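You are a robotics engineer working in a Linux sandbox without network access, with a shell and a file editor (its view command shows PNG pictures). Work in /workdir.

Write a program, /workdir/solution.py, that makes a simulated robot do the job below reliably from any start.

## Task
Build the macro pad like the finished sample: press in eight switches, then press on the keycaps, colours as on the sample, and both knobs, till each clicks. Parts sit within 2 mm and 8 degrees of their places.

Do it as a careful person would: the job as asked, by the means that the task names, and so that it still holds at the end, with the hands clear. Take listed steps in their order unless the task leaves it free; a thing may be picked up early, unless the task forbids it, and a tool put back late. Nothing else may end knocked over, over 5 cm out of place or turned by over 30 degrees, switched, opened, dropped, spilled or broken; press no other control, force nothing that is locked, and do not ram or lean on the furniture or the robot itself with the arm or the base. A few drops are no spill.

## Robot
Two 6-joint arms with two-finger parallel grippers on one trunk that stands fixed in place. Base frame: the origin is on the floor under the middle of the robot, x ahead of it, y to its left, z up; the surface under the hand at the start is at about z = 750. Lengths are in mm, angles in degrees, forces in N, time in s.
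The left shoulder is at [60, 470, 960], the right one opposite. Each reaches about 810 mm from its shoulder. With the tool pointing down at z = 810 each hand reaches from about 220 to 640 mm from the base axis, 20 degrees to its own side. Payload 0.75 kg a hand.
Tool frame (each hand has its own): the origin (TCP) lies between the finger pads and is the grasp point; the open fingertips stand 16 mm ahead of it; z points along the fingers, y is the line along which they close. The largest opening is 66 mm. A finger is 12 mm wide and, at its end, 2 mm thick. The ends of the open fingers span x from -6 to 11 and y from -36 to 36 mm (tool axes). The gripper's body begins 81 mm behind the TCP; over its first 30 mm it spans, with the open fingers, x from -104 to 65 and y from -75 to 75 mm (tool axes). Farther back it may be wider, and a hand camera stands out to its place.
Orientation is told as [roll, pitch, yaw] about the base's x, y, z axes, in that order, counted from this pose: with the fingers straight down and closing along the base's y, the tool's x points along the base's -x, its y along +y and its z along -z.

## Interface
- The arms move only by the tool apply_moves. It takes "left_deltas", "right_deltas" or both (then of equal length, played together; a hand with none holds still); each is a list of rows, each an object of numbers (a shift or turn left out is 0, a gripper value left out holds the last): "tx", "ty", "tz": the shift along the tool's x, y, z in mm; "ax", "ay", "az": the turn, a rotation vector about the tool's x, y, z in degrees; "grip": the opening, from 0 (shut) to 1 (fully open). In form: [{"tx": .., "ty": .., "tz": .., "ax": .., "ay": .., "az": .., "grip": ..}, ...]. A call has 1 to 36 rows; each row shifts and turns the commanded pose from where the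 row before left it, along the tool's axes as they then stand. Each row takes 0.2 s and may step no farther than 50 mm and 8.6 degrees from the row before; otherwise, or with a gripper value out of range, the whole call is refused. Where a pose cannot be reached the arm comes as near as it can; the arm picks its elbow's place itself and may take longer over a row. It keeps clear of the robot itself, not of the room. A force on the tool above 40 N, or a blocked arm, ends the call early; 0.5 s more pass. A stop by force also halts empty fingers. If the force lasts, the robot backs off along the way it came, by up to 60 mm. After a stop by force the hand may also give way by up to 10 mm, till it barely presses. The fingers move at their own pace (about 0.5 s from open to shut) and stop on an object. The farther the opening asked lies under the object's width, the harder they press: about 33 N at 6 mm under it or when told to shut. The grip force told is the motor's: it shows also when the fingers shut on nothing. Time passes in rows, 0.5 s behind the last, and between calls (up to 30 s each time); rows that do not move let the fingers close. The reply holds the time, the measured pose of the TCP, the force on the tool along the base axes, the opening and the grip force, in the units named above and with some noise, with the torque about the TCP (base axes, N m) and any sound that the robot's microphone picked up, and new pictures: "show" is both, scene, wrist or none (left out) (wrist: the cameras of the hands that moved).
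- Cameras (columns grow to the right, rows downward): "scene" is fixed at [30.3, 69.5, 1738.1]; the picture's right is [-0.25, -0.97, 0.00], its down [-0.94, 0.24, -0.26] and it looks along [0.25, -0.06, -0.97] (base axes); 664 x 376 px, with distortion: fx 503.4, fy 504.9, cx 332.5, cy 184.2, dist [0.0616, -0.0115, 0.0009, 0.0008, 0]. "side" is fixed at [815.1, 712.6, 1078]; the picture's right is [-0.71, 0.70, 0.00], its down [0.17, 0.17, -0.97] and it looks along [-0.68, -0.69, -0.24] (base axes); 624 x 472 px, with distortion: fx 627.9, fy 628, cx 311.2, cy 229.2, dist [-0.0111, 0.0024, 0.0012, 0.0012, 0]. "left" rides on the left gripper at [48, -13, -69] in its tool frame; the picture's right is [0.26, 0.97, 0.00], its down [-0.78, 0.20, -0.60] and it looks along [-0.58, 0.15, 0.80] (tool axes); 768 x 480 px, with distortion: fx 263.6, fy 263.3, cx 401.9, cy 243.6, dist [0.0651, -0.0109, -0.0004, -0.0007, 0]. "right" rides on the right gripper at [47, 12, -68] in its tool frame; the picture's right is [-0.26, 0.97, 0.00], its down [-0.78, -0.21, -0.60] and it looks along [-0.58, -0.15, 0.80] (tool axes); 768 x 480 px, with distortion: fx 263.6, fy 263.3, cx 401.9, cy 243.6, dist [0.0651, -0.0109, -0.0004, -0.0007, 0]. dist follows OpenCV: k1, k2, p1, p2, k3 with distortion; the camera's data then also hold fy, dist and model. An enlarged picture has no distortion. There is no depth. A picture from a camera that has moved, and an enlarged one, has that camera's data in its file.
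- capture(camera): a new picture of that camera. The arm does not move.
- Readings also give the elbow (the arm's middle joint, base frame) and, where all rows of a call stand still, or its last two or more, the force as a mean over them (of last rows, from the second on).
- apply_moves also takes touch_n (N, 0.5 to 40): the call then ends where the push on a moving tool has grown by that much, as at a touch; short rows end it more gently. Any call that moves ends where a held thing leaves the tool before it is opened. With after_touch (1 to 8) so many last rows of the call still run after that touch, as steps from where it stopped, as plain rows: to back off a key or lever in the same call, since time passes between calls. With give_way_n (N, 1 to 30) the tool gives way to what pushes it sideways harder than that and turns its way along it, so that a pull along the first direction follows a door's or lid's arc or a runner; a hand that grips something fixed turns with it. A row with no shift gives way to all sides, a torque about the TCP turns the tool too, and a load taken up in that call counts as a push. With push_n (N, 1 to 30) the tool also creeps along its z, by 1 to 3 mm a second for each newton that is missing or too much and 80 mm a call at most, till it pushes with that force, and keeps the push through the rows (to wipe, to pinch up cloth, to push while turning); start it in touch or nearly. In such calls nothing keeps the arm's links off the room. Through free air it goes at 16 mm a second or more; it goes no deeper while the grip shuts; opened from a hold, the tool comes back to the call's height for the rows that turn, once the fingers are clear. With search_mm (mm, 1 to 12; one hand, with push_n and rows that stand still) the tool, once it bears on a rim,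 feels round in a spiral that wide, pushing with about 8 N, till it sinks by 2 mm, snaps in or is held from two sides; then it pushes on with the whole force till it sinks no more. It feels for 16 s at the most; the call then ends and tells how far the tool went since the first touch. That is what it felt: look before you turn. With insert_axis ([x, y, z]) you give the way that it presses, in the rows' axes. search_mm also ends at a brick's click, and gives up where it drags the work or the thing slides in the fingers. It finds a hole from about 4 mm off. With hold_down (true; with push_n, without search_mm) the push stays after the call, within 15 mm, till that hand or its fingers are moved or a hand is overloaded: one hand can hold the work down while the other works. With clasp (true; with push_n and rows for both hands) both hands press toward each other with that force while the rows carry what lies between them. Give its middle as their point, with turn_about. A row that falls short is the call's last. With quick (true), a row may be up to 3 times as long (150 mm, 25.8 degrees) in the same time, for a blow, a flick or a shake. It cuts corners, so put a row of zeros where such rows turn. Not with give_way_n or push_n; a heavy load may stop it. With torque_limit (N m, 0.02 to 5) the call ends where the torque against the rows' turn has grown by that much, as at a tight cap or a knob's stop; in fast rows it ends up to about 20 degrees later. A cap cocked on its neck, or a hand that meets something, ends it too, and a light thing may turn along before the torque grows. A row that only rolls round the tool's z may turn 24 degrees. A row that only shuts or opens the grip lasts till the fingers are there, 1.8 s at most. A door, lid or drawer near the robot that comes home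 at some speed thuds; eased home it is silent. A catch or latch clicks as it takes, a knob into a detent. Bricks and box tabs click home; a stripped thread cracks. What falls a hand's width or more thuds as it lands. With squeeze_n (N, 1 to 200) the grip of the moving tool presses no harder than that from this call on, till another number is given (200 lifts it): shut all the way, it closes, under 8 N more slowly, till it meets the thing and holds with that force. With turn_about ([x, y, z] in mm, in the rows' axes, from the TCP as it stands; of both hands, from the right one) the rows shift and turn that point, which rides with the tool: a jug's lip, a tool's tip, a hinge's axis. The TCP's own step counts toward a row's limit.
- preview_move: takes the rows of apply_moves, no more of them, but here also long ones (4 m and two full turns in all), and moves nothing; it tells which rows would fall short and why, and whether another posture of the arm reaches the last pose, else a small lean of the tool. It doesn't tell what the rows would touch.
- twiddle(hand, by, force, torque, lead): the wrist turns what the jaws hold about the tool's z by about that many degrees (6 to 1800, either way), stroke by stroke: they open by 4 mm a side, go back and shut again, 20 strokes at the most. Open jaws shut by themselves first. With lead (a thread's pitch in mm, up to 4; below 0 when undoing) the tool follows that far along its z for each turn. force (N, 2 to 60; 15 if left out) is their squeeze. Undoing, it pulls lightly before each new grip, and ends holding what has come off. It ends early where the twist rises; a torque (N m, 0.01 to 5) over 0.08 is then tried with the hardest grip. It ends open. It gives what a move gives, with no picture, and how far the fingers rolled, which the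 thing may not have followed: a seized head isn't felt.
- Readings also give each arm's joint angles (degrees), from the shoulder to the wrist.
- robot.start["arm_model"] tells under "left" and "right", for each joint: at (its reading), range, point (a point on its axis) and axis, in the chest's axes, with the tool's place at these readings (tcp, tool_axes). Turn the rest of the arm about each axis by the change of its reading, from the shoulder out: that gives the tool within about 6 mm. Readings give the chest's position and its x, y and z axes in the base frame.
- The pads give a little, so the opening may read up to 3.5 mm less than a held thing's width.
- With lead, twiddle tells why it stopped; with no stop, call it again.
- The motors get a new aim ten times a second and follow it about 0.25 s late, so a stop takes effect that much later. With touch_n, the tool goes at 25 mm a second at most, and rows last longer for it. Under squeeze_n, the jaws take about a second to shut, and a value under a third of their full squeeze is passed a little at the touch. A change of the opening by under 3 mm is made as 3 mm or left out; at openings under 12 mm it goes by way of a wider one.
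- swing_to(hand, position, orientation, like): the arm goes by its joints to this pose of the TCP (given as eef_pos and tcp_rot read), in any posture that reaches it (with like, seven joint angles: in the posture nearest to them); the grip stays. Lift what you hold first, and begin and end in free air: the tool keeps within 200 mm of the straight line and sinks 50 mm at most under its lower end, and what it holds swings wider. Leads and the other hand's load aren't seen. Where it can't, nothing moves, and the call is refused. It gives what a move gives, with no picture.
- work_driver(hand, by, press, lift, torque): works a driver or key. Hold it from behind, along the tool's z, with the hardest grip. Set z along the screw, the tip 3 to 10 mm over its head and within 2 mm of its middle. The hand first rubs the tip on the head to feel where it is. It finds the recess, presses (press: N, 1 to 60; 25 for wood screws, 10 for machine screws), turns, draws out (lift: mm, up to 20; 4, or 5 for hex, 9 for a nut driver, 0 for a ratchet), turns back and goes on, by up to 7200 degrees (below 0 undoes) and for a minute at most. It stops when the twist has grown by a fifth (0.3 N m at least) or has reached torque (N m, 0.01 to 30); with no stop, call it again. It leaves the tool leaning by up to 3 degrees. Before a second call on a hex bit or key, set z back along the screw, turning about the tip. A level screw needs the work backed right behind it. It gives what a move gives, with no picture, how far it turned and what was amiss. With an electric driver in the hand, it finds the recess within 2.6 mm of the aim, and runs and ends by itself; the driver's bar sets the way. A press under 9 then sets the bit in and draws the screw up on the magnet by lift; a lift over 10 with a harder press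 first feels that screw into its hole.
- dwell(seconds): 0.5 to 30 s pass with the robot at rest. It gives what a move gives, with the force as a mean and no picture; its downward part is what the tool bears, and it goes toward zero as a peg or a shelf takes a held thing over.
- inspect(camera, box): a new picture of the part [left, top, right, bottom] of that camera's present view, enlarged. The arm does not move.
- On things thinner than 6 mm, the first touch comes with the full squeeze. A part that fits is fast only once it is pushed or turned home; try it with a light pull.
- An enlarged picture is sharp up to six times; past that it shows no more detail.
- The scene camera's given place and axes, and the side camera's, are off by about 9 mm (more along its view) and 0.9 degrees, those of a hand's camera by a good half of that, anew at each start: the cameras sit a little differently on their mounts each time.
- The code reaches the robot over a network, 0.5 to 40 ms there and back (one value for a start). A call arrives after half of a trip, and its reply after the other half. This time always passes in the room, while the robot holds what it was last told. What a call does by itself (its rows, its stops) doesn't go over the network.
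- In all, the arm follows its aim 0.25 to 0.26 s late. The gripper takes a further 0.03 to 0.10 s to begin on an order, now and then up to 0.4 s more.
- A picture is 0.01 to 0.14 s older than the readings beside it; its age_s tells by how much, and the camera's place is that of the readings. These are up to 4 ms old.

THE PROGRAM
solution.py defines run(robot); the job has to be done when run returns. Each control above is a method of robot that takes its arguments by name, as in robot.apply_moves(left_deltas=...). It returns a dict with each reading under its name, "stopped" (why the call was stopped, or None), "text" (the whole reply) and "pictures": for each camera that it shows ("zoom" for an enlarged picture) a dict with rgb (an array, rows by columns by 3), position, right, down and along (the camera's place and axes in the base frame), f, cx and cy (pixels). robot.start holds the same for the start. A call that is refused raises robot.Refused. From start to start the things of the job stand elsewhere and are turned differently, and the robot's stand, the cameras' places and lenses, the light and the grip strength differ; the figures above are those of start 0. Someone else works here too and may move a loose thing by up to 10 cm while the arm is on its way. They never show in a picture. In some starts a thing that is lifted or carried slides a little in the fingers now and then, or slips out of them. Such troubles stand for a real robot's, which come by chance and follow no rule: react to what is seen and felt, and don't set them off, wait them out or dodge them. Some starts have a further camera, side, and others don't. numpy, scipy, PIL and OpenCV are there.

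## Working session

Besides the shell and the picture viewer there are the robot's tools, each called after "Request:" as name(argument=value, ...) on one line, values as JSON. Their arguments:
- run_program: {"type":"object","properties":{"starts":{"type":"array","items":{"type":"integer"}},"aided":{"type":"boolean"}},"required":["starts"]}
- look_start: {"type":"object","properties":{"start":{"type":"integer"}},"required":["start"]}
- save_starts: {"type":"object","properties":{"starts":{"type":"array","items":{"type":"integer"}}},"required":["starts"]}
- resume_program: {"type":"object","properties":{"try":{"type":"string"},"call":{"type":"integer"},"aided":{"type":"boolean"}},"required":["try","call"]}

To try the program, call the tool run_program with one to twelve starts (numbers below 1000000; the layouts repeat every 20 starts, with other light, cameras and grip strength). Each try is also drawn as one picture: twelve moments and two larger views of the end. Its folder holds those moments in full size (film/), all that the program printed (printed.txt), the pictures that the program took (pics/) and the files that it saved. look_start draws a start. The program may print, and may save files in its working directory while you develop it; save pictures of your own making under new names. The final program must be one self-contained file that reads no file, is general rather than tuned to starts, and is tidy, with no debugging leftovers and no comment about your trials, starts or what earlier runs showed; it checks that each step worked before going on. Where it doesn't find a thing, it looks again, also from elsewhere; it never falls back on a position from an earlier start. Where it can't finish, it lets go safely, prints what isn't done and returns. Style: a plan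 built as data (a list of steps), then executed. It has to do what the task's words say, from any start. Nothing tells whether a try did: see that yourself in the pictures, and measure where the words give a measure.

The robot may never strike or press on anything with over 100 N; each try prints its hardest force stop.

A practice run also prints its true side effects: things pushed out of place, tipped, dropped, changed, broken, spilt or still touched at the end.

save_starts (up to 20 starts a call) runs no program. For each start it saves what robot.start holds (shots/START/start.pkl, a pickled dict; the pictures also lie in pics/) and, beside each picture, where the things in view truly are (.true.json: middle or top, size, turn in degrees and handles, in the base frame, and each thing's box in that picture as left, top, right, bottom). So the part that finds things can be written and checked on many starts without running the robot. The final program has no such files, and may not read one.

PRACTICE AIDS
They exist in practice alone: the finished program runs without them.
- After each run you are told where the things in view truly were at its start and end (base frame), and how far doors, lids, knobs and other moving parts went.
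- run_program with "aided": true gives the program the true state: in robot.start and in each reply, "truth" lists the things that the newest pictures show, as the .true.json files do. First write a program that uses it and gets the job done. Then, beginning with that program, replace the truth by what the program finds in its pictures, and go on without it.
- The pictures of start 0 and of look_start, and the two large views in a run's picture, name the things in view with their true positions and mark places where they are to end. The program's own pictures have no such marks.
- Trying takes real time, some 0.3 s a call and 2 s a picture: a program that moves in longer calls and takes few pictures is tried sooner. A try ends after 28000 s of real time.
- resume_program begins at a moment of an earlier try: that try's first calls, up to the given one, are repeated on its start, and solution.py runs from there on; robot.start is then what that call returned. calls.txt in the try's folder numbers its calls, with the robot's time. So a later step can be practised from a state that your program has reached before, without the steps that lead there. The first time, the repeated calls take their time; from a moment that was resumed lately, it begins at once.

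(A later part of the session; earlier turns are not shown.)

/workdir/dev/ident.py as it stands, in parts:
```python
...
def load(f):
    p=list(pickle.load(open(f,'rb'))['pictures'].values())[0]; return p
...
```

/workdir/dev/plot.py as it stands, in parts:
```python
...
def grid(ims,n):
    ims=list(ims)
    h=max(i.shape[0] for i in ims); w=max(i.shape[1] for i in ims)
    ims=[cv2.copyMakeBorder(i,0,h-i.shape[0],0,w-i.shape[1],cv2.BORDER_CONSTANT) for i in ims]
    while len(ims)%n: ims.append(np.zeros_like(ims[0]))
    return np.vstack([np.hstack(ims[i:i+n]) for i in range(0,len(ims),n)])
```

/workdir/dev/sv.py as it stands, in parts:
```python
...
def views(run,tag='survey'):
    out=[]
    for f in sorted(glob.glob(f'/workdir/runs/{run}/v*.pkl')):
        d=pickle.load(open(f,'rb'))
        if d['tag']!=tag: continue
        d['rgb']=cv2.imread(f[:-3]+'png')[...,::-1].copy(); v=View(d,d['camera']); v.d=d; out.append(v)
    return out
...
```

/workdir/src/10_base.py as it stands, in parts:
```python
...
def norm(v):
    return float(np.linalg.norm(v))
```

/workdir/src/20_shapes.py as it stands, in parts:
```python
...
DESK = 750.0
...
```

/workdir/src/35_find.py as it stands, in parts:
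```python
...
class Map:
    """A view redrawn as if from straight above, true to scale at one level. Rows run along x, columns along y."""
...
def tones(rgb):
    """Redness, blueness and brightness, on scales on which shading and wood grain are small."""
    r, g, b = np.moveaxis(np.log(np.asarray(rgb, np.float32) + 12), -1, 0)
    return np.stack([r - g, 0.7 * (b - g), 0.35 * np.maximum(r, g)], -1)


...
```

```bash
cd /workdir; cat dev/explib.py dev/exp7.py dev/dbg.py dev/build.py dev/core.py dev/sv.py dev/p3.py
```

```text
def vp(arm,target,d,yaw,lean=0,roll=0,ray=(-.25,0.05,1)):
    R=tool_turn(yaw,lean)@rot([roll,0,0]); c=arm.chain.true_mount[:3,3]
    return pose(np.array(target)-R@(c+d*unit(np.array(ray)*[1,-np.sign(c[1]),1])),R)
def pose_info(arm,at,extra_shift,extra_turn,use=True):
    J=arm.chain.sensitivity(arm.q,at); S=J@arm.chain.spread@J.T+np.diag(np.r_[np.ones(3)*extra_shift,np.ones(3)*extra_turn]**2)
    return np.linalg.inv(S)
def hand(arm): return [(make_fingers(arm.opening),arm.tool)]
def see_case(arm,mark,reach,blk=(),tag=''):
    v=arm.look(arm.box_around(apply(mark.pose,CASE.corners*[1.15,1.2,1])))
    b=hand(arm)+list(blk)
    f=locate(v,CASE,mark.pose,pose_info(arm,mark.pose[:3,3],[4,4,1],[.5,.5,2]),b,reach=reach,tries=4)
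    f=refine(v,CASE,f.pose,f.pose,information(10,5),b)
    print('case',tag,f.score,f.count,gap(mark.pose,f.pose),np.sqrt(np.diag(f.spread)))
    arm.chain.learn(arm.q,v,CASE,f,mark); print('   errors',arm.chain.errors,mark.pose[:3,3],yaw_of(mark.pose))
    snap(v,[(CASE,f.pose)],f'case {f.score:.2f}',b,keep=False)
def see_fingers(arm):
    F=make_fingers(arm.opening); v=arm.look([274,130,530,290]); T=arm.tool
    info=information(6,.4)
    f=locate(v,F,T,info,reach=9,tries=4); f=refine(v,F,f.pose,f.pose,info)
    print('fingers',f.score,f.count,gap(pose(),inv(T)@f.pose),np.sqrt(np.diag(f.spread)))
    arm.chain.learn(arm.q,v,F,f,None); print('   errors',arm.chain.errors)
    snap(v,[(F,f.pose)],f'fingers {f.score:.2f}')
def go(arm,*T,tag='',**k):
    r=arm.go(*T,**k); g=gap(T[-1],arm.tool)
    print(f'go {tag} t={r["t"]} z={arm.tool[2,3]:.1f} err',g,'lag',arm.q-arm.aim,'F',arm.force,'op',arm.opening,r['stopped'],extra(r)); return r
def see_part(arm,shape,guess,yaws,reach=6,blk=()):
    v=arm.look(arm.box_around(apply(guess,shape.centre+(shape.corners-shape.centre)*2.2)))
    b=hand(arm)+list(blk); info=information([10,10,3],[2,2,15])
    ray=unit(apply(guess,shape.centre)-v.eye)
    f=max((locate(v,shape,shifted(guess,ray*dz)@flat_pose([0,0,0],y),information([10,10,1],[1,1,15]),b,reach=reach,tries=2) for y in yaws for dz in ((-4,0,4) if shape is KNOB else (0,))),key=lambda f:f.score)
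    f=refine(v,shape,f.pose,f.pose,information([10,10,5],[5,5,15]),b)
    print(shape.name,f.score,f.pose[:3,3],rotvec(f.pose),'moved',gap(guess,f.pose)); snap(v,[(shape,f.pose)],f'{shape.name} {f.score:.2f}',b); return f
def near_yaw(y,want): return want+(y-want+45)%90-45
def pick(arm,shape,xy,tip,width,yaw0=0,squeeze=200):
    g=flat_pose([*xy,750]); go(arm,shifted(arm.tool,UP*max(0,850-arm.tool[2,3])),vp(arm,[*xy,755],150,yaw0,ray=(-.45,.1,1)),tag='view',grip=width+14)
    f=see_part(arm,shape,g,range(0,90,15) if shape is not KNOB else [0],reach=12)
    for h in (14,0):
        yaw=near_yaw(yaw_of(f.pose),yaw0); R=tool_turn(yaw); p=f.pose[:3,3].copy(); p+=(p-arm.chain.camera(arm.q)[:3,3])*BIAS[shape.name]; 
        G=pose(p+UP*(tip+16)-R@[2.9,0,0],R)
        if h: go(arm,shifted(G,UP*(h+12)),shifted(G,UP*h),tag='hover',fine=True); f=see_part(arm,shape,f.pose,[0],reach=3)
        else: go(arm,G,fine=True,tag='down')
    f=see_part(arm,shape,f.pose,[0],reach=3); print('in tool',gap(pose([2.9,0,16+tip]),pose((inv(arm.tool)@f.pose)[:3,3])))
    r=arm.set_grip(0,squeeze_n=squeeze); print('closed',arm.opening,r[arm.side+'_gripper_force'],extra(r))
    H=inv(arm.tool)@f.pose; H[1,3]=0
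    go(arm,shifted(arm.tool,UP*60),tag='lift'); f=see_part(arm,shape,arm.tool@H,[0],reach=3); H=inv(arm.tool)@f.pose
    print('held',H[:3,3],rotvec(TOOL_DOWN@H[:3,:3]))
    return H
def setup(robot,case,yaw):
    L,Rr=Arm(robot,'left'),Arm(robot,'right'); L.resync(); Rr.resync()
    go(Rr,pose([330,-330,1000],tool_turn(0)))
    mark=Mark(flat_pose([*case,750+PLATE_HEIGHT],yaw)); c=mark.pose[:3,3].copy()
    for i,(d,y,l,r) in enumerate(((230,0,0,0),(190,-40,10,0),(170,-90,0,8),(200,20,-10,-10),(160,70,0,0),(170,10,15,5))):
        go(L,vp(L,c,d,y,l,r),grip=66 if i<5 else 20); see_case(L,mark,25 if i<2 else 10)
    see_fingers(L)
    return L,Rr,mark
def hover(L,shape,H,mark,seat,h,yaw0,blk=()):
    def goal(H,h):
        S=mark.pose@seat
        cands=[shifted(S@flat_pose([0,0,0],k*90),UP*h)@inv(H) for k in range(4)] if shape is not KNOB else [shifted(S@flat_pose([0,0,0],k*5),UP*h)@inv(H) for k in range(72)]
        return min(cands,key=lambda T:norm(rotvec(T[:3,:3]@tool_turn(yaw0).T)))
    go(L,goal(H,h+45),goal(H,h+15),tag='over')
    see_case(L,mark,5,[(shape,L.tool@H)]+list(blk))
    f=see_part(L,shape,L.tool@H,[0],reach=2); H=inv(L.tool)@f.pose
    go(L,goal(H,h),pace=6,tag='hover')
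    for i in range(4):
        if norm(gap(goal(H,h),L.tool)[:2])>.35: go(L,goal(H,h),tag='fix')
    return H,goal

BIAS={'switch':.010,'cap':0.005,'knob':0.005}
def insert(L,shape,H,mark,seat,rim,yaw0,off=(0,0,0),blk=(),forces=(3,6,9,12,16,20,25),rel=6,press=True):
    seat0=seat; seat=seat@flat_pose([off[0],off[1],0],off[2]); L.sounds.clear()
    def goal(H,h):
        S=mark.pose@seat
        cands=[shifted(S@flat_pose([0,0,0],k*90),UP*h)@inv(H) for k in range(4)] if shape is not KNOB else [shifted(S@flat_pose([0,0,0],k*5),UP*h)@inv(H) for k in range(72)]
        return min(cands,key=lambda T:norm(rotvec(T[:3,:3]@tool_turn(yaw0).T)))
    go(L,goal(H,rim+55),goal(H,rim+30),tag='over')
    see_case(L,mark,5,[(shape,L.tool@H)]+list(blk))
    f=see_part(L,shape,L.tool@H,[0],reach=2); H=inv(L.tool)@f.pose
    H[:3,3]+=(H[:3,3]-L.chain.true_mount[:3,3])*BIAS[shape.name]
    S=(mark.pose@seat)[:3,3]; pt=H[:3,3]; h0=L.opening; back=inv(mark.pose@seat0)
    p,J=L.swing_at(pt); drop=J[:,1]/-J[2,1]
    go(L,shifted(goal(H,rim),-2.5*drop),fine=True,tag='hover'); t=L.reply['t']
    m=L.line_up(pt,S+UP*(rim-.5),3,(.4,.4,.5,.6,.7,.8,1)); print('lined',m,'tries',round((L.reply['t']-t)/1.7,1),'h',apply(L.tool,pt)[2]-S[2]-rim,'rot err',gap(goal(H,0),L.tool)[3:],L.lag)
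    r=L.lower(pt,S[2]+rim-2.5,0,3); print('F 0',r['t'],'at',apply(back,apply(L.tool,pt)),L.force)
    for F in forces:
        r=L.lower(pt,apply(L.tool,pt)[2]-(1.5 if F<4 else 0),F)
        print('F',F,r['t'],'at',apply(back,apply(L.tool,pt)),L.force,L.opening,r['stopped'],extra(r))
        if r['stopped'] or L.sounds: break
    f=see_part(L,shape,L.tool@H,[0],reach=4); print('   in case',(back@f.pose)[:3,3],'slid',(inv(L.tool)@f.pose)[:3,3]-H[:3,3])
    L.send([L.aim_for(L.q,0)]); r=L.set_grip(h0+rel); print(L.opening,extra(r))
    go(L,shifted(L.tool,UP*10),shifted(L.tool,UP*30),pace=15); f=see_part(L,shape,mark.pose@seat0,[0],reach=6,blk=blk); print('   RESULT',off,(back@f.pose)[:3,3],rotvec(back@f.pose),L.sounds)
    if not L.sounds and press:
        see_case(L,mark,5,[(shape,f.pose)]+list(blk)); S=(mark.pose@seat0)[:3,3]; back=inv(mark.pose@seat0)
        R=L.tool[:3,:3]; pt=np.array([2.9,0,16]); top=S+UP*shape.height
        go(L,pose(top+UP*6-2.5*drop*[1,1,0]-R@pt,R),fine=True,grip=0,tag='tips',squeeze_n=10)
        m=L.line_up(pt,top+UP*1.5,4,(1,1,1.3,1.5))
        L.lower(pt,top[2]+1,0,3)
        for F in (3,6,9,12,16,20,25,30):
            r=L.lower(pt,0*top[2]+999,F); print('P',F,r['t'],'at',apply(back,apply(L.tool,pt))-[0,0,shape.height],L.force,r['stopped'],extra(r))
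            if r['stopped'] or L.sounds: break
        go(L,shifted(L.tool,UP*30),pace=15); L.set_grip(30)
        f=see_part(L,shape,mark.pose@seat0,[0],reach=6,blk=blk); print('   RESULT',off,(back@f.pose)[:3,3],rotvec(back@f.pose),L.sounds)
    if L.adrift: L.resync()

def tips(L,shape,mark,seat0,forces,blk=()):
    see_case(L,mark,5,[(shape,mark.pose@seat0)]+list(blk)); S=(mark.pose@seat0)[:3,3]; back=inv(mark.pose@seat0); L.sounds.clear()
    R=L.tool[:3,:3]; pt=np.array([2.9,0,16]); top=S+UP*shape.height
    p,J=L.swing_at(pt); drop=J[:,1]/-J[2,1]
    go(L,pose(top+UP*9-2.5*drop*[1,1,0]-R@pt,R),fine=True,grip=0,tag='tips',squeeze_n=10)
    m=L.line_up(pt,top+UP*3,4,(1,1,1.3,1.5))
    L.lower(pt,top[2]+1,0,3)
    for F in forces:
        r=L.lower(pt,999,F); print('P',F,r['t'],'at',apply(back,apply(L.tool,pt))-[0,0,shape.height],L.force,r['stopped'],extra(r))
        if r['stopped'] or L.sounds: break
    go(L,shifted(L.tool,UP*30),pace=15); L.set_grip(30)
    f=see_part(L,shape,mark.pose@seat0,[0],reach=6,blk=blk); print('   RESULT',(back@f.pose)[:3,3],rotvec(back@f.pose),L.sounds)
def tug(L,shape,mark,seat0,squeeze,blk=()):
    back=inv(mark.pose@seat0); R=L.tool[:3,:3]; S=(mark.pose@seat0)[:3,3]
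    G=pose(S+UP*(4+16)-R@[2.9,0,0],R)
    go(L,shifted(G,UP*15),G,fine=True,grip=30,tag='tug')
    L.set_grip(0,squeeze_n=squeeze); print('closed',L.opening)
    for i in range(5):
        r=go(L,shifted(L.tool,UP*2),tag='pull'); print(apply(back,apply(L.tool,[2.9,0,16])),L.opening)
    f=see_part(L,shape,mark.pose@seat0,[0],reach=10,blk=blk); print('   TUGGED',(back@f.pose)[:3,3],rotvec(back@f.pose),L.sounds)
    L.set_grip(30)
    if L.adrift: L.resync()
    go(L,shifted(L.tool,UP*30),pace=15)
HIGH=DESK+130
def keep(arm,view,tag,centre):
    _K[0]+=1
    cv2.imwrite(f'v{_K[0]:03d}.png',view.rgb[...,::-1])
    pickle.dump(dict(f=view.f,cx=view.centre[0],cy=view.centre[1],camera=view.camera,tool=arm.tool,opening=arm.opening,side=arm.side,tag=tag,centre=centre),open(f'v{_K[0]:03d}.pkl','wb'))
_K=[0]; PADS={}
def hand(arm): return [(make_fingers(arm.opening),arm.tool)]
def park(arm):
    arm.travel(arm.chain.posture(pose([300,np.sign(arm.chain.shoulder[1])*470,1000],tool_turn(0))),HIGH,grip=66)
def around(arm,shape,T,grow):
    return arm.look(arm.box_around(apply(T,shape.centre+(shape.corners-shape.centre)*grow)))
def flat(T): return flat_pose([*T[:2,3],DESK+PLATE_HEIGHT],yaw_of(T))
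def find_pads(arm,marks):
    s=np.sign(arm.chain.shoulder[1])
    for x,y in ((420,60*s),(420,-150*s),(420,260*s),(300,0),(560,0)):
        c=np.array([x,y,DESK]); arm.travel(arm.viewpoint(c,330,-arm.chain.heading(c)*.6),HIGH); v=arm.look()
        for g in pad_guesses(v,c):
            if any(norm(m.pose[:2,3]-g[:2,3])<80 for m in marks.values()): continue
            try:
                z=around(arm,CASE,g,1.5)
                fs={sh:fit_pad(z,sh,[g,g@flat_pose([0,0,0],180)],hand(arm)) for sh in (CASE,SAMPLE)}
            except Lost: continue
            sh=max(fs,key=lambda k:fs[k].score); f=fs[sh]
            print('pad',arm.side,sh.name,[round(f.score,2) for f in fs.values()],f.count,f.pose[:3,3],yaw_of(f.pose)); snap(z,[(sh,f.pose)],f'{sh.name} {f.score:.2f}',keep=False)
            if f.score>.45 and sh not in marks:
                marks[sh]=Mark(flat(f.pose)); arm.chain.learn(arm.q,z,sh,f,marks[sh])
                if len(marks)==2: return
    raise Lost('pads')
def see_pad(arm,sh,mark):
    v=around(arm,sh,mark.pose,1.25); f=fit_pad(v,sh,[mark.pose],hand(arm))
    g=gap(mark.pose,f.pose)
    if f.score>.4: arm.chain.learn(arm.q,v,sh,f,mark)
    print('see',arm.side,sh.name,round(f.score,2),f.count,g,'misfit',round(arm.chain.misfit,1),'t',arm.reply['t']); snap(v,[(sh,f.pose)],f'{sh.name} {f.score:.2f}',keep=False)
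    if sh is SAMPLE: keep(arm,v,'sample',f.pose)
def calibrate(arm):
    marks={}; find_pads(arm,marks)
    near,far=sorted(marks,key=lambda sh:norm(marks[sh].pose[:3,3]-arm.chain.shoulder))
    for i,(sh,d,turn,lean,aside) in enumerate(((far,240,0,0,0),(near,200,-50,0,8),(near,210,-10,12,-8),(near,185,35,-10,0),(near,190,90,0,8))):
        try: q=arm.viewpoint(marks[sh].pose[:3,3],d,turn*np.sign(arm.chain.shoulder[1]),lean,aside)
        except Unreachable as e: print(e); continue
        arm.travel(q,DESK+110,grip=66 if i<4 else 20); see_pad(arm,sh,marks[sh])
    F=make_fingers(arm.opening); v=arm.look([274,130,530,290]); T=arm.tool; info=information(6,.4)
    f=locate(v,F,T,info,reach=9,tries=4); f=refine(v,F,f.pose,f.pose,info); arm.chain.learn(arm.q,v,F,f,None)
    print('fingers',round(f.score,2),f.count,gap(pose(),inv(T)@f.pose),'misfit',arm.chain.misfit,'\n errors',arm.chain.errors,'\n spread',np.sqrt(np.diag(arm.chain.spread))); snap(v,[(F,f.pose)],f'fingers {f.score:.2f}',keep=False)
    return marks
def survey(arm,ys):
    s=np.sign(arm.chain.shoulder[1])
    for j,y in enumerate(ys):
        for x in (285,455,625)[::(-1)**j]:
            c=np.array([x,y,DESK+10])
            try: q=arm.viewpoint(c,330,-arm.chain.heading(c)-15*s,-8)
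            except Unreachable as e: print(e); continue
            r=arm.travel(q,HIGH,grip=66); print('survey',c,arm.tool[:3,3],gap(arm.chain.tool(q),arm.tool)[:3],r['t'],r['stopped'])
            v=arm.look(arm.box_around(c+box_corners((-100,100),(-160,160),(0,)))); keep(arm,v,'survey',c)
            S=[(p,m) for p,m in spots(v,c,(125,185)) if not any(np.all(abs(apply(inv(k.pose),p)[:2])<CASE_HALF+3) for k in PADS.values())]
            for p,m in S[:10]:
                if m>.12: keep(arm,arm.look(arm.box_around(p[None])),'spot',p)
def run(robot):
    L,R=Arm(robot,'left'),Arm(robot,'right')
    park(L); mr=calibrate(R); park(R); ml=calibrate(L); PADS.update(ml)
    R.chain.align(mr[SAMPLE].pose,ml[SAMPLE].pose)
    print('MARKS',{k.name:(m.pose[:3,3],yaw_of(m.pose)) for k,m in ml.items()},'right case',gap(ml[CASE].pose,mr[CASE].pose),'frame',gap(pose(),R.chain.frame))
    pickle.dump({k.name:m.pose for k,m in ml.items()},open('marks.pkl','wb'))
    survey(L,(0,270,540)); park(L); survey(R,(-270,))


# ---- dev layer
import sys,pickle,time
sys.stdout=open('log.txt','w',buffering=1)
np.set_printoptions(suppress=True,linewidth=220,precision=2)
_N=[0]
def snap(view,items,txt='',blockers=(),keep=True):
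    im=view.rgb[...,::-1].copy()
    for k,(shape,T) in enumerate(items):
        rows=shape.samples(apply(inv(T),view.eye)); P=apply(T,rows[:,:3]); P=P[~view.covered(P,[b for b in blockers if b[1] is not T])]
        for u in view.project(P):
            if abs(u).max()<5000: cv2.circle(im,(int(u[0]*16),int(u[1]*16)),15,[(0,255,0),(255,0,255),(255,255,0)][k%3],-1,cv2.LINE_AA,4)
    _N[0]+=1; txt=f'{_N[0]} '+txt
    cv2.putText(im,txt,(3,18),0,.6,(0,0,0),3);cv2.putText(im,txt,(3,18),0,.6,(255,255,0))
    cv2.imwrite(f's{_N[0]:03d}.jpg',im)
    if keep: pickle.dump(dict(pic=dict(rgb=view.rgb,f=view.f,cx=view.centre[0],cy=view.centre[1]),camera=view.camera,items=[(s.name,T) for s,T in items],blockers=[(s.name,T) for s,T in blockers],txt=txt),open(f's{_N[0]:03d}.pkl','wb'))
    print('  snap',txt)
def extra(reply):
    return ' | '.join(l for l in reply['text'].split('\n') if not l.startswith(('left','right','chest','t:')))
import glob,sys
parts=sorted(glob.glob('/workdir/src/[0-8]*.py'))+sys.argv[1:]
open('/workdir/solution.py','w').write(''.join(open(f).read() for f in parts))
compile(open('/workdir/solution.py').read(),'solution.py','exec')
import glob,sys,pickle,time
sys.path.insert(0,'/workdir/dev')
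for f in sorted(glob.glob('/workdir/src/[0-8]*.py')): exec(compile(open(f).read(),f,'exec'),globals())
from plot import grid,panel
np.set_printoptions(suppress=True,linewidth=200,precision=2)
def cam_of(p):
    u,_,vt=np.linalg.svd(np.array([p['right'],p['down'],p['along']]).T); return pose(p['position'],u@vt)
def show(view,items,blockers=(),z=1,crop=None,txt=''):
    im=cv2.resize(view.rgb[...,::-1],None,fx=z,fy=z,interpolation=cv2.INTER_AREA if z<1 else cv2.INTER_CUBIC).copy()
    for k,(shape,T) in enumerate(items):
        rows=shape.samples(apply(inv(T),view.eye)); P=apply(T,rows[:,:3]); P=P[~view.covered(P,[b for b in blockers if b[1] is not T])]
        for u in (view.project(P)+.5)*z-.5:
            if abs(u).max()<5000: cv2.circle(im,(int(u[0]*16),int(u[1]*16)),13,[(0,255,0),(255,0,255),(255,255,0)][k%3],-1,cv2.LINE_AA,4)
    if crop:
        c=(view.project(apply(items[0][1],items[0][0].centre))*z).astype(int); c=np.clip(c,crop,np.maximum(crop,np.array(im.shape[1::-1])-crop)); im=im[c[1]-crop:c[1]+crop,c[0]-crop:c[0]+crop].copy()
    cv2.putText(im,txt,(3,14),0,.45,(0,0,0),3);cv2.putText(im,txt,(3,14),0,.45,(255,255,0))
    return im
from core import *
def views(run,tag='survey'):
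    out=[]
    for f in sorted(glob.glob(f'/workdir/runs/{run}/v*.pkl')):
        d=pickle.load(open(f,'rb'))
        if d['tag']!=tag: continue
        d['rgb']=cv2.imread(f[:-3]+'png')[...,::-1].copy(); v=View(d,d['camera']); v.d=d; out.append(v)
    return out
if __name__=='__main__':
    cv2.imwrite('o.png',grid([show(v,[],z=.55,txt=str(v.d['centre'])) for v in views(sys.argv[1])],4))
from sv import *
import json
from multiprocessing import Pool
def truth(run):
    s=int(run.split('start')[1])%20
    T=json.load(open(glob.glob(f'/workdir/shots/{s}/pics/*scene*.true.json')[0]))['things']
    c=[t for t in T if 'case' in t['name']][0]; m=pickle.load(open(f'/workdir/runs/{run}/marks.pkl','rb'))['case']
    A=m@inv(flat_pose([*c['centre'][:2],768],c['yaw']))
    return [(t['name'],apply(A,t['centre']),t['tilt']) for t in T if t is not c]
def work(run):
    tr=truth(run); out=[]
    for v in views(run,'spot'):
        p=v.d['centre']; b=[(make_fingers(66),v.d['tool'])]; fs={}; t=time.time()
        for sh in (SWITCH,CAP,KNOB):
            try: fs[sh]=fit_part(v,sh,upright(sh,v.on_level(v.project(p),DESK+2+sh.centre[2])),b,reach=7)
            except Lost: pass
        if not fs: continue
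        if .27<max(f.score for f in fs.values())<.68:
            for sh in fs:
                if fs[sh].score>.25:
                    try: fs[sh]=max(fs[sh],fit_part(v,sh,[T for g in upright(sh,v.on_level(v.project(p),DESK+4+sh.centre[2])) for T in tilted(sh,g,22,6)],b,reach=7,slack=(2,12)),key=lambda f:f.score)
                    except Lost: pass
        sh=max(fs,key=lambda k:fs[k].score); f=fs[sh]; c=apply(f.pose,sh.centre)
        n=min(tr,key=lambda t:norm((t[1]-c)[:2])); lab=n[0].split()[0]+(f'T{n[2]}' if n[2]>3 else '') if norm((n[1]-c)[:2])<14 else '-'
        col=np.median(face(v,f.pose,sh.height),axis=(0,1))
        im=show(v,[(sh,f.pose)],b,z=.8,crop=60,txt=f'{sh.name[:2]} {f.score:.2f} {lab}')
        out.append(dict(run=run,lab=lab,shape=sh.name,score=f.score,visible=f.visible,hue=hue(v,f.pose),let=lettering(v,f.pose),scores={k.name:x.score for k,x in fs.items()},im=im,col=col,t=time.time()-t,z=f.pose[2,3],tilt=angle(f.pose[:3,2],UP),p=c,off=norm((c-v.on_level(v.project(p),c[2]))[:2])))
    return out
if __name__=='__main__':
    runs=[r.split('/')[-1] for r in sorted(glob.glob('/workdir/runs/017*'))]
    R=sum(Pool(2).map(work,runs),[]); pickle.dump(R,open('p3.pkl','wb'))
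    print(len(R),np.mean([r['t'] for r in R]))
    for lab in sorted({r['lab'] for r in R}):
        for sh in ('switch','cap','knob'):
            s=np.array([r['score'] for r in R if r['lab']==lab and r['shape']==sh and r['visible']>.75])
            if len(s): print(lab,sh,len(s),np.percentile(s,[0,10,25,50,75,90,100]))
```

View /workdir/start0/pics/000_scene.png

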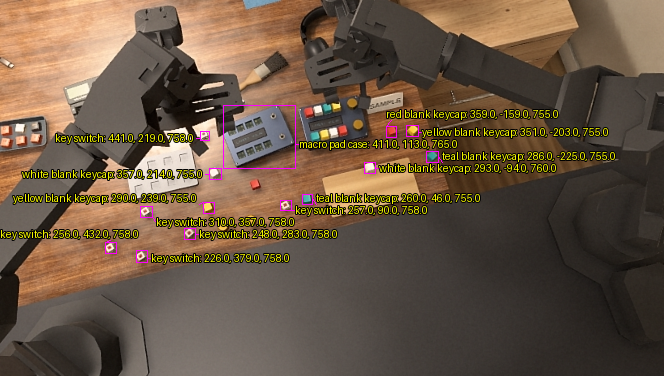

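```bash
cd /workdir; ls runs; ls runs/017_start22 | head -20; cat runs/017_start22/log.txt | head -80; cat dev/sm.py dev/plot.py; python3 - <<'E'
import pickle
s=pickle.load(open('shots/0/start.pkl','rb'))
print(s.keys()); print(s['arm_model']['left'])
E
```

```text
002_start0
003_start0
003_start1
003_start2
004_start0
005_start0
006_start0
006_start10
006_start7
007_start0
008_start0
009_start0
010_start0
011_start0
011_start7
012_start0
013_start0
014_start0
015_start0
016_start1
016_start15
017_start22
017_start24
017_start25
017_start26
017_start28
017_start31
017_start32
017_start34
017_start38
017_start39
calls.txt
film
film.png
log.txt
marks.pkl
pics
printed.txt
s001.jpg
s002.jpg
s003.jpg
s004.jpg
s005.jpg
s006.jpg
s007.jpg
s008.jpg
s009.jpg
s010.jpg
s011.jpg
s012.jpg
s013.jpg
pad right sample [0.39, 0.65] 400 [377.71 -45.3  774.92] -91.20703458963585
  snap 1 sample 0.65
pad right sample [0.17, 0.21] 327 [374.86 119.81 767.85] 96.78187596393157
  snap 2 sample 0.21
pad right sample [0.15, 0.18] 358 [382.99  14.12 773.66] -88.99162150779934
  snap 3 sample 0.18
pad right sample [0.14, 0.15] 337 [688.01 -17.84 774.26] 94.27361393700633
  snap 4 sample 0.15
pad right case [0.75, 0.3] 434 [412.12  99.03 766.83] -83.14652417998556
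  snap 5 case 0.75
see right case 0.68 434 [ 0.55 -2.72 -0.47 -0.12  0.25  0.03] misfit 0.8 t 9.9
  snap 6 case 0.68
see right sample 0.71 394 [ 0.04  0.63 -0.85 -0.   -0.13  0.09] misfit 1.0 t 11.9
  snap 7 sample 0.71
see right sample 0.62 370 [ 0.77  0.28 -1.45  0.51 -1.21  0.04] misfit 3.3 t 14.4
  snap 8 sample 0.62
see right sample 0.73 395 [-0.44  0.06  0.38  0.03  0.21 -0.03] misfit 3.5 t 16.7
  snap 9 sample 0.73
see right sample 0.74 366 [-0.31 -0.3   0.19  0.19  0.02 -0.  ] misfit 3.7 t 19.1
  snap 10 sample 0.74
fingers 0.78 86 [ 1.05 -0.04 -0.79  0.06 -0.3  -0.52] misfit 3.622693096268646 
 errors [-0.01  0.09  0.14 -4.38 -1.56 -0.56  1.64  3.46  9.43  0.05 -0.36  0.24 -0.    0.   -0.32 -0.2  -0.31 -0.  ] 
 spread [1.   0.28 0.23 0.11 0.19 0.37 0.35 0.3  0.34 0.09 0.15 0.15 2.   2.   1.48 0.2  0.18 0.3 ]
  snap 11 fingers 0.78
pad left case [0.76, 0.33] 438 [387.72 104.45 761.26] -80.39423210490136
  snap 12 case 0.76
pad left sample [0.15, 0.21] 374 [405.13 -56.13 774.3 ] 91.04817905616778
  snap 13 sample 0.21
pad left sample [0.25, 0.27] 393 [403.84   4.68 772.47] 91.71687279020894
  snap 14 sample 0.27
pad left sample [0.2, 0.65] 397 [403.41 -38.61 768.46] -88.82587236399809
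  snap 15 sample 0.65
see left sample 0.68 394 [ 1.98  2.74 -0.01  0.36 -0.04  0.03] misfit 0.8 t 30.8
  snap 16 sample 0.68
see left case 0.69 434 [ 1.24 -2.02 -0.21 -0.04 -0.05 -0.04] misfit 0.8 t 32.8
  snap 17 case 0.69
see left case 0.58 422 [-0.6  -0.88  0.04 -0.48  0.55 -0.13] misfit 1.5 t 35.0
  snap 18 case 0.58
see left case 0.81 430 [ 0.18  0.02  0.   -0.    0.16  0.04] misfit 1.6 t 37.2
  snap 19 case 0.81
see left case 0.73 396 [ 0.02  0.01 -0.09 -0.27  0.12  0.04] misfit 1.7 t 39.6
  snap 20 case 0.73
fingers 0.89 86 [ 0.06  0.46  0.16 -0.05 -0.25 -0.2 ] misfit 1.6092968283593843 
 errors [ 0.   -0.05  0.1  -2.09  0.99 -0.34 -0.27  4.1  -3.86 -0.28 -0.07  0.09  0.    0.    0.1   0.27 -0.1  -0.  ] 
 spread [1.   0.28 0.17 0.1  0.14 0.32 0.37 0.32 0.36 0.1  0.15 0.15 2.   2.   1.25 0.19 0.19 0.3 ]
  snap 21 fingers 0.89
MARKS {'case': (array([397.74, 120.6 , 768.  ]), -80.67852532559435), 'sample': (array([404.43, -38.55, 768.  ]), -89.19973143497685)} right case [-0.76  0.15  0.    0.    0.   -0.01] frame [-15.86   3.44   0.     0.     0.     2.11]
survey [285.   0. 760.] [ 256.11   -2.37 1003.26] [ 0.77  0.43 -1.7 ] 42.4 None
survey [455.   0. 760.] [393.95  36.58 992.69] [-0.64 -0.53 -3.67] 44.4 None
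survey [625.   0. 760.] [506.23  77.55 958.49] [ 0.21  1.4  -3.84] 46.2 None
survey [625. 270. 760.] [ 574.33  280.68 1000.54] [-1.33  0.11 -1.01] 48.5 None
survey [455. 270. 760.] [ 452.51  260.44 1007.71] [0.23 1.04 1.19] 50.3 None
survey [285. 270. 760.] [ 277.05  252.19 1010.72] [-0.23  0.07  4.72] 52.3 None
survey [285. 540. 760.] [ 283.43  553.81 1008.46] [-0.99 -1.3   2.16] 55.1 None
survey [455. 540. 760.] [ 454.77  551.21 1005.99] [-0.7   0.31 -0.53] 57.0 None
survey [625. 540. 760.] [ 600.02  546.92 1002.13] [-0.13  0.96 -3.3 ] 58.8 None
survey [ 285. -270.  760.] [ 270.45 -252.68 1022.39] [-1.04  0.11  3.51] 63.8 None
survey [ 455. -270.  760.] [ 446.53 -259.66 1020.19] [-0.21  0.77  0.7 ] 65.9 None
survey [ 625. -270.  760.] [ 567.72 -284.27 1011.97] [-0.05 -1.61 -1.14] 67.7 None
import sys,glob,cv2
sys.path.insert(0,'/workdir/dev')
from plot import grid
d,n,sc=sys.argv[1],int(sys.argv[2]),float(sys.argv[3])
d=glob.glob(f'/workdir/runs/{d}*')[0]
ids=[]
for a in sys.argv[4:]:
    ids+=list(range(int(a.split('-')[0]),int(a.split('-')[-1])+1))
ims=[cv2.imread(f'{d}/s{i:03d}.jpg') for i in ids]
cv2.imwrite('/workdir/dev/o.png',grid([cv2.resize(im,None,fx=sc,fy=sc,interpolation=cv2.INTER_AREA) for im in ims if im is not None],n))
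import numpy as np, cv2
COL=[(200,0,0),(0,140,0),(0,0,220),(0,150,200),(180,0,180),(120,120,0),(0,0,0),(100,100,100)]
def panel(series,w=440,h=300,title='',dots=True,line=True):
    im=np.full((h,w,3),255,np.uint8)
    X=np.concatenate([s[0] for s in series]);Y=np.concatenate([s[1] for s in series])
    x0,x1,y0,y1=X.min(),X.max(),Y.min(),Y.max()
    if x1==x0:x1+=1
    if y1==y0:y1+=1
    f=lambda x,y:(int(40+(x-x0)/(x1-x0)*(w-50)),int(h-20-(y-y0)/(y1-y0)*(h-40)))
    for a,b,ax in((x0,x1,0),(y0,y1,1)):
        st=10**np.floor(np.log10((b-a)/2)); 
        if (b-a)/st>10: st*=2
        for v in np.arange(np.ceil(a/st),np.floor(b/st)+1)*st:
            p,q=(f(v,y0),f(v,y1)) if ax==0 else (f(x0,v),f(x1,v))
            cv2.line(im,p,q,(150,150,150) if abs(v)<1e-9 else (230,230,230),1)
            cv2.putText(im,'%g'%round(v,4),(p[0]-10,h-5) if ax==0 else (0,p[1]+4),0,.35,(0,0,0))
    for i,(x,y) in enumerate(series):
        pts=np.array([f(a,b) for a,b in zip(x,y)])
        if line: cv2.polylines(im,[pts],False,COL[i%8],1,cv2.LINE_AA)
        if dots:
            for p in pts: cv2.circle(im,tuple(int(v) for v in p),2,COL[i%8],-1)
    cv2.putText(im,title,(45,14),0,.45,(0,0,0))
    return im
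def grid(ims,n):
    ims=list(ims)
    h=max(i.shape[0] for i in ims); w=max(i.shape[1] for i in ims)
    ims=[cv2.copyMakeBorder(i,0,h-i.shape[0],0,w-i.shape[1],cv2.BORDER_CONSTANT) for i in ims]
    while len(ims)%n: ims.append(np.zeros_like(ims[0]))
    return np.vstack([np.hstack(ims[i:i+n]) for i in range(0,len(ims),n)])
dict_keys(['stopped', 'text', 't', 'left_eef_pos', 'left_tcp_rot', 'left_ft_force', 'left_torque', 'left_opening', 'left_gripper_force', 'left_joint angles', 'left_elbow', 'right_eef_pos', 'right_tcp_rot', 'right_ft_force', 'right_torque', 'right_opening', 'right_gripper_force', 'right_joint angles', 'right_elbow', 'chest position', 'chest axes', 'pictures', 'arm_model'])
{'at': [49.75, 4.55, 0.0, 78.5, -0.05, 97.57, 49.67], 'range': [[-175.0, 175.0], [-104.0, 70.0], [0.0, 0.0], [2.0, 178.0], [-175.0, 175.0], [-105.0, 126.0], [-175.0, 175.0]], 'point': [[60.0, 470.0, -48.0], [60.0, 470.0, 0.0], [60.0, 470.0, 0.0], [113.7, 406.5, 294.3], [242.0, 255.0, 318.5], [306.1, 179.2, 330.6], [305.5, 180.1, 225.9]], 'axis': [[0.0, 0.0, -1.0], [0.7633, 0.6461, 0.0], [0.0, 0.0, 0.0], [0.7633, 0.6461, 0.0], [-0.6413, 0.7577, -0.121], [0.7632, 0.6461, 0.0009], [0.0063, -0.0089, 0.9999]], 'slides': [False, False, False, False, False, False, False], 'tcp': [304.9, 181.0, 130.9], 'tool_axes': [[-1.0, 0.0005, 0.0055], [0.0005, 1.0, 0.0089], [-0.0055, 0.0089, -0.9999]]}
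```

```bash
cd /workdir/dev; cat > u1.py <<'E'
from sv import *
ims=[]
for r in sorted(glob.glob('/workdir/runs/017*')):
    v=views(r.split('/')[-1])[0]
    top=Map(v,np.array([310,0,DESK]),(120,180),1.0)
    t=cv2.GaussianBlur(tones(top.rgb),(0,0),1.5)
    im=top.rgb[::-1,::-1,::-1].astype(np.uint8).copy()
    loc=cv2.GaussianBlur(t,(0,0),6)
    rough=np.linalg.norm(t-loc,axis=-1)
    ims.append(np.vstack([im,np.repeat(np.clip(rough*2500,0,255).astype(np.uint8)[::-1,::-1,None],3,2)]))
cv2.imwrite('o.png',grid(ims,5))
E
python3 u1.py
```

```text
(no output)
```

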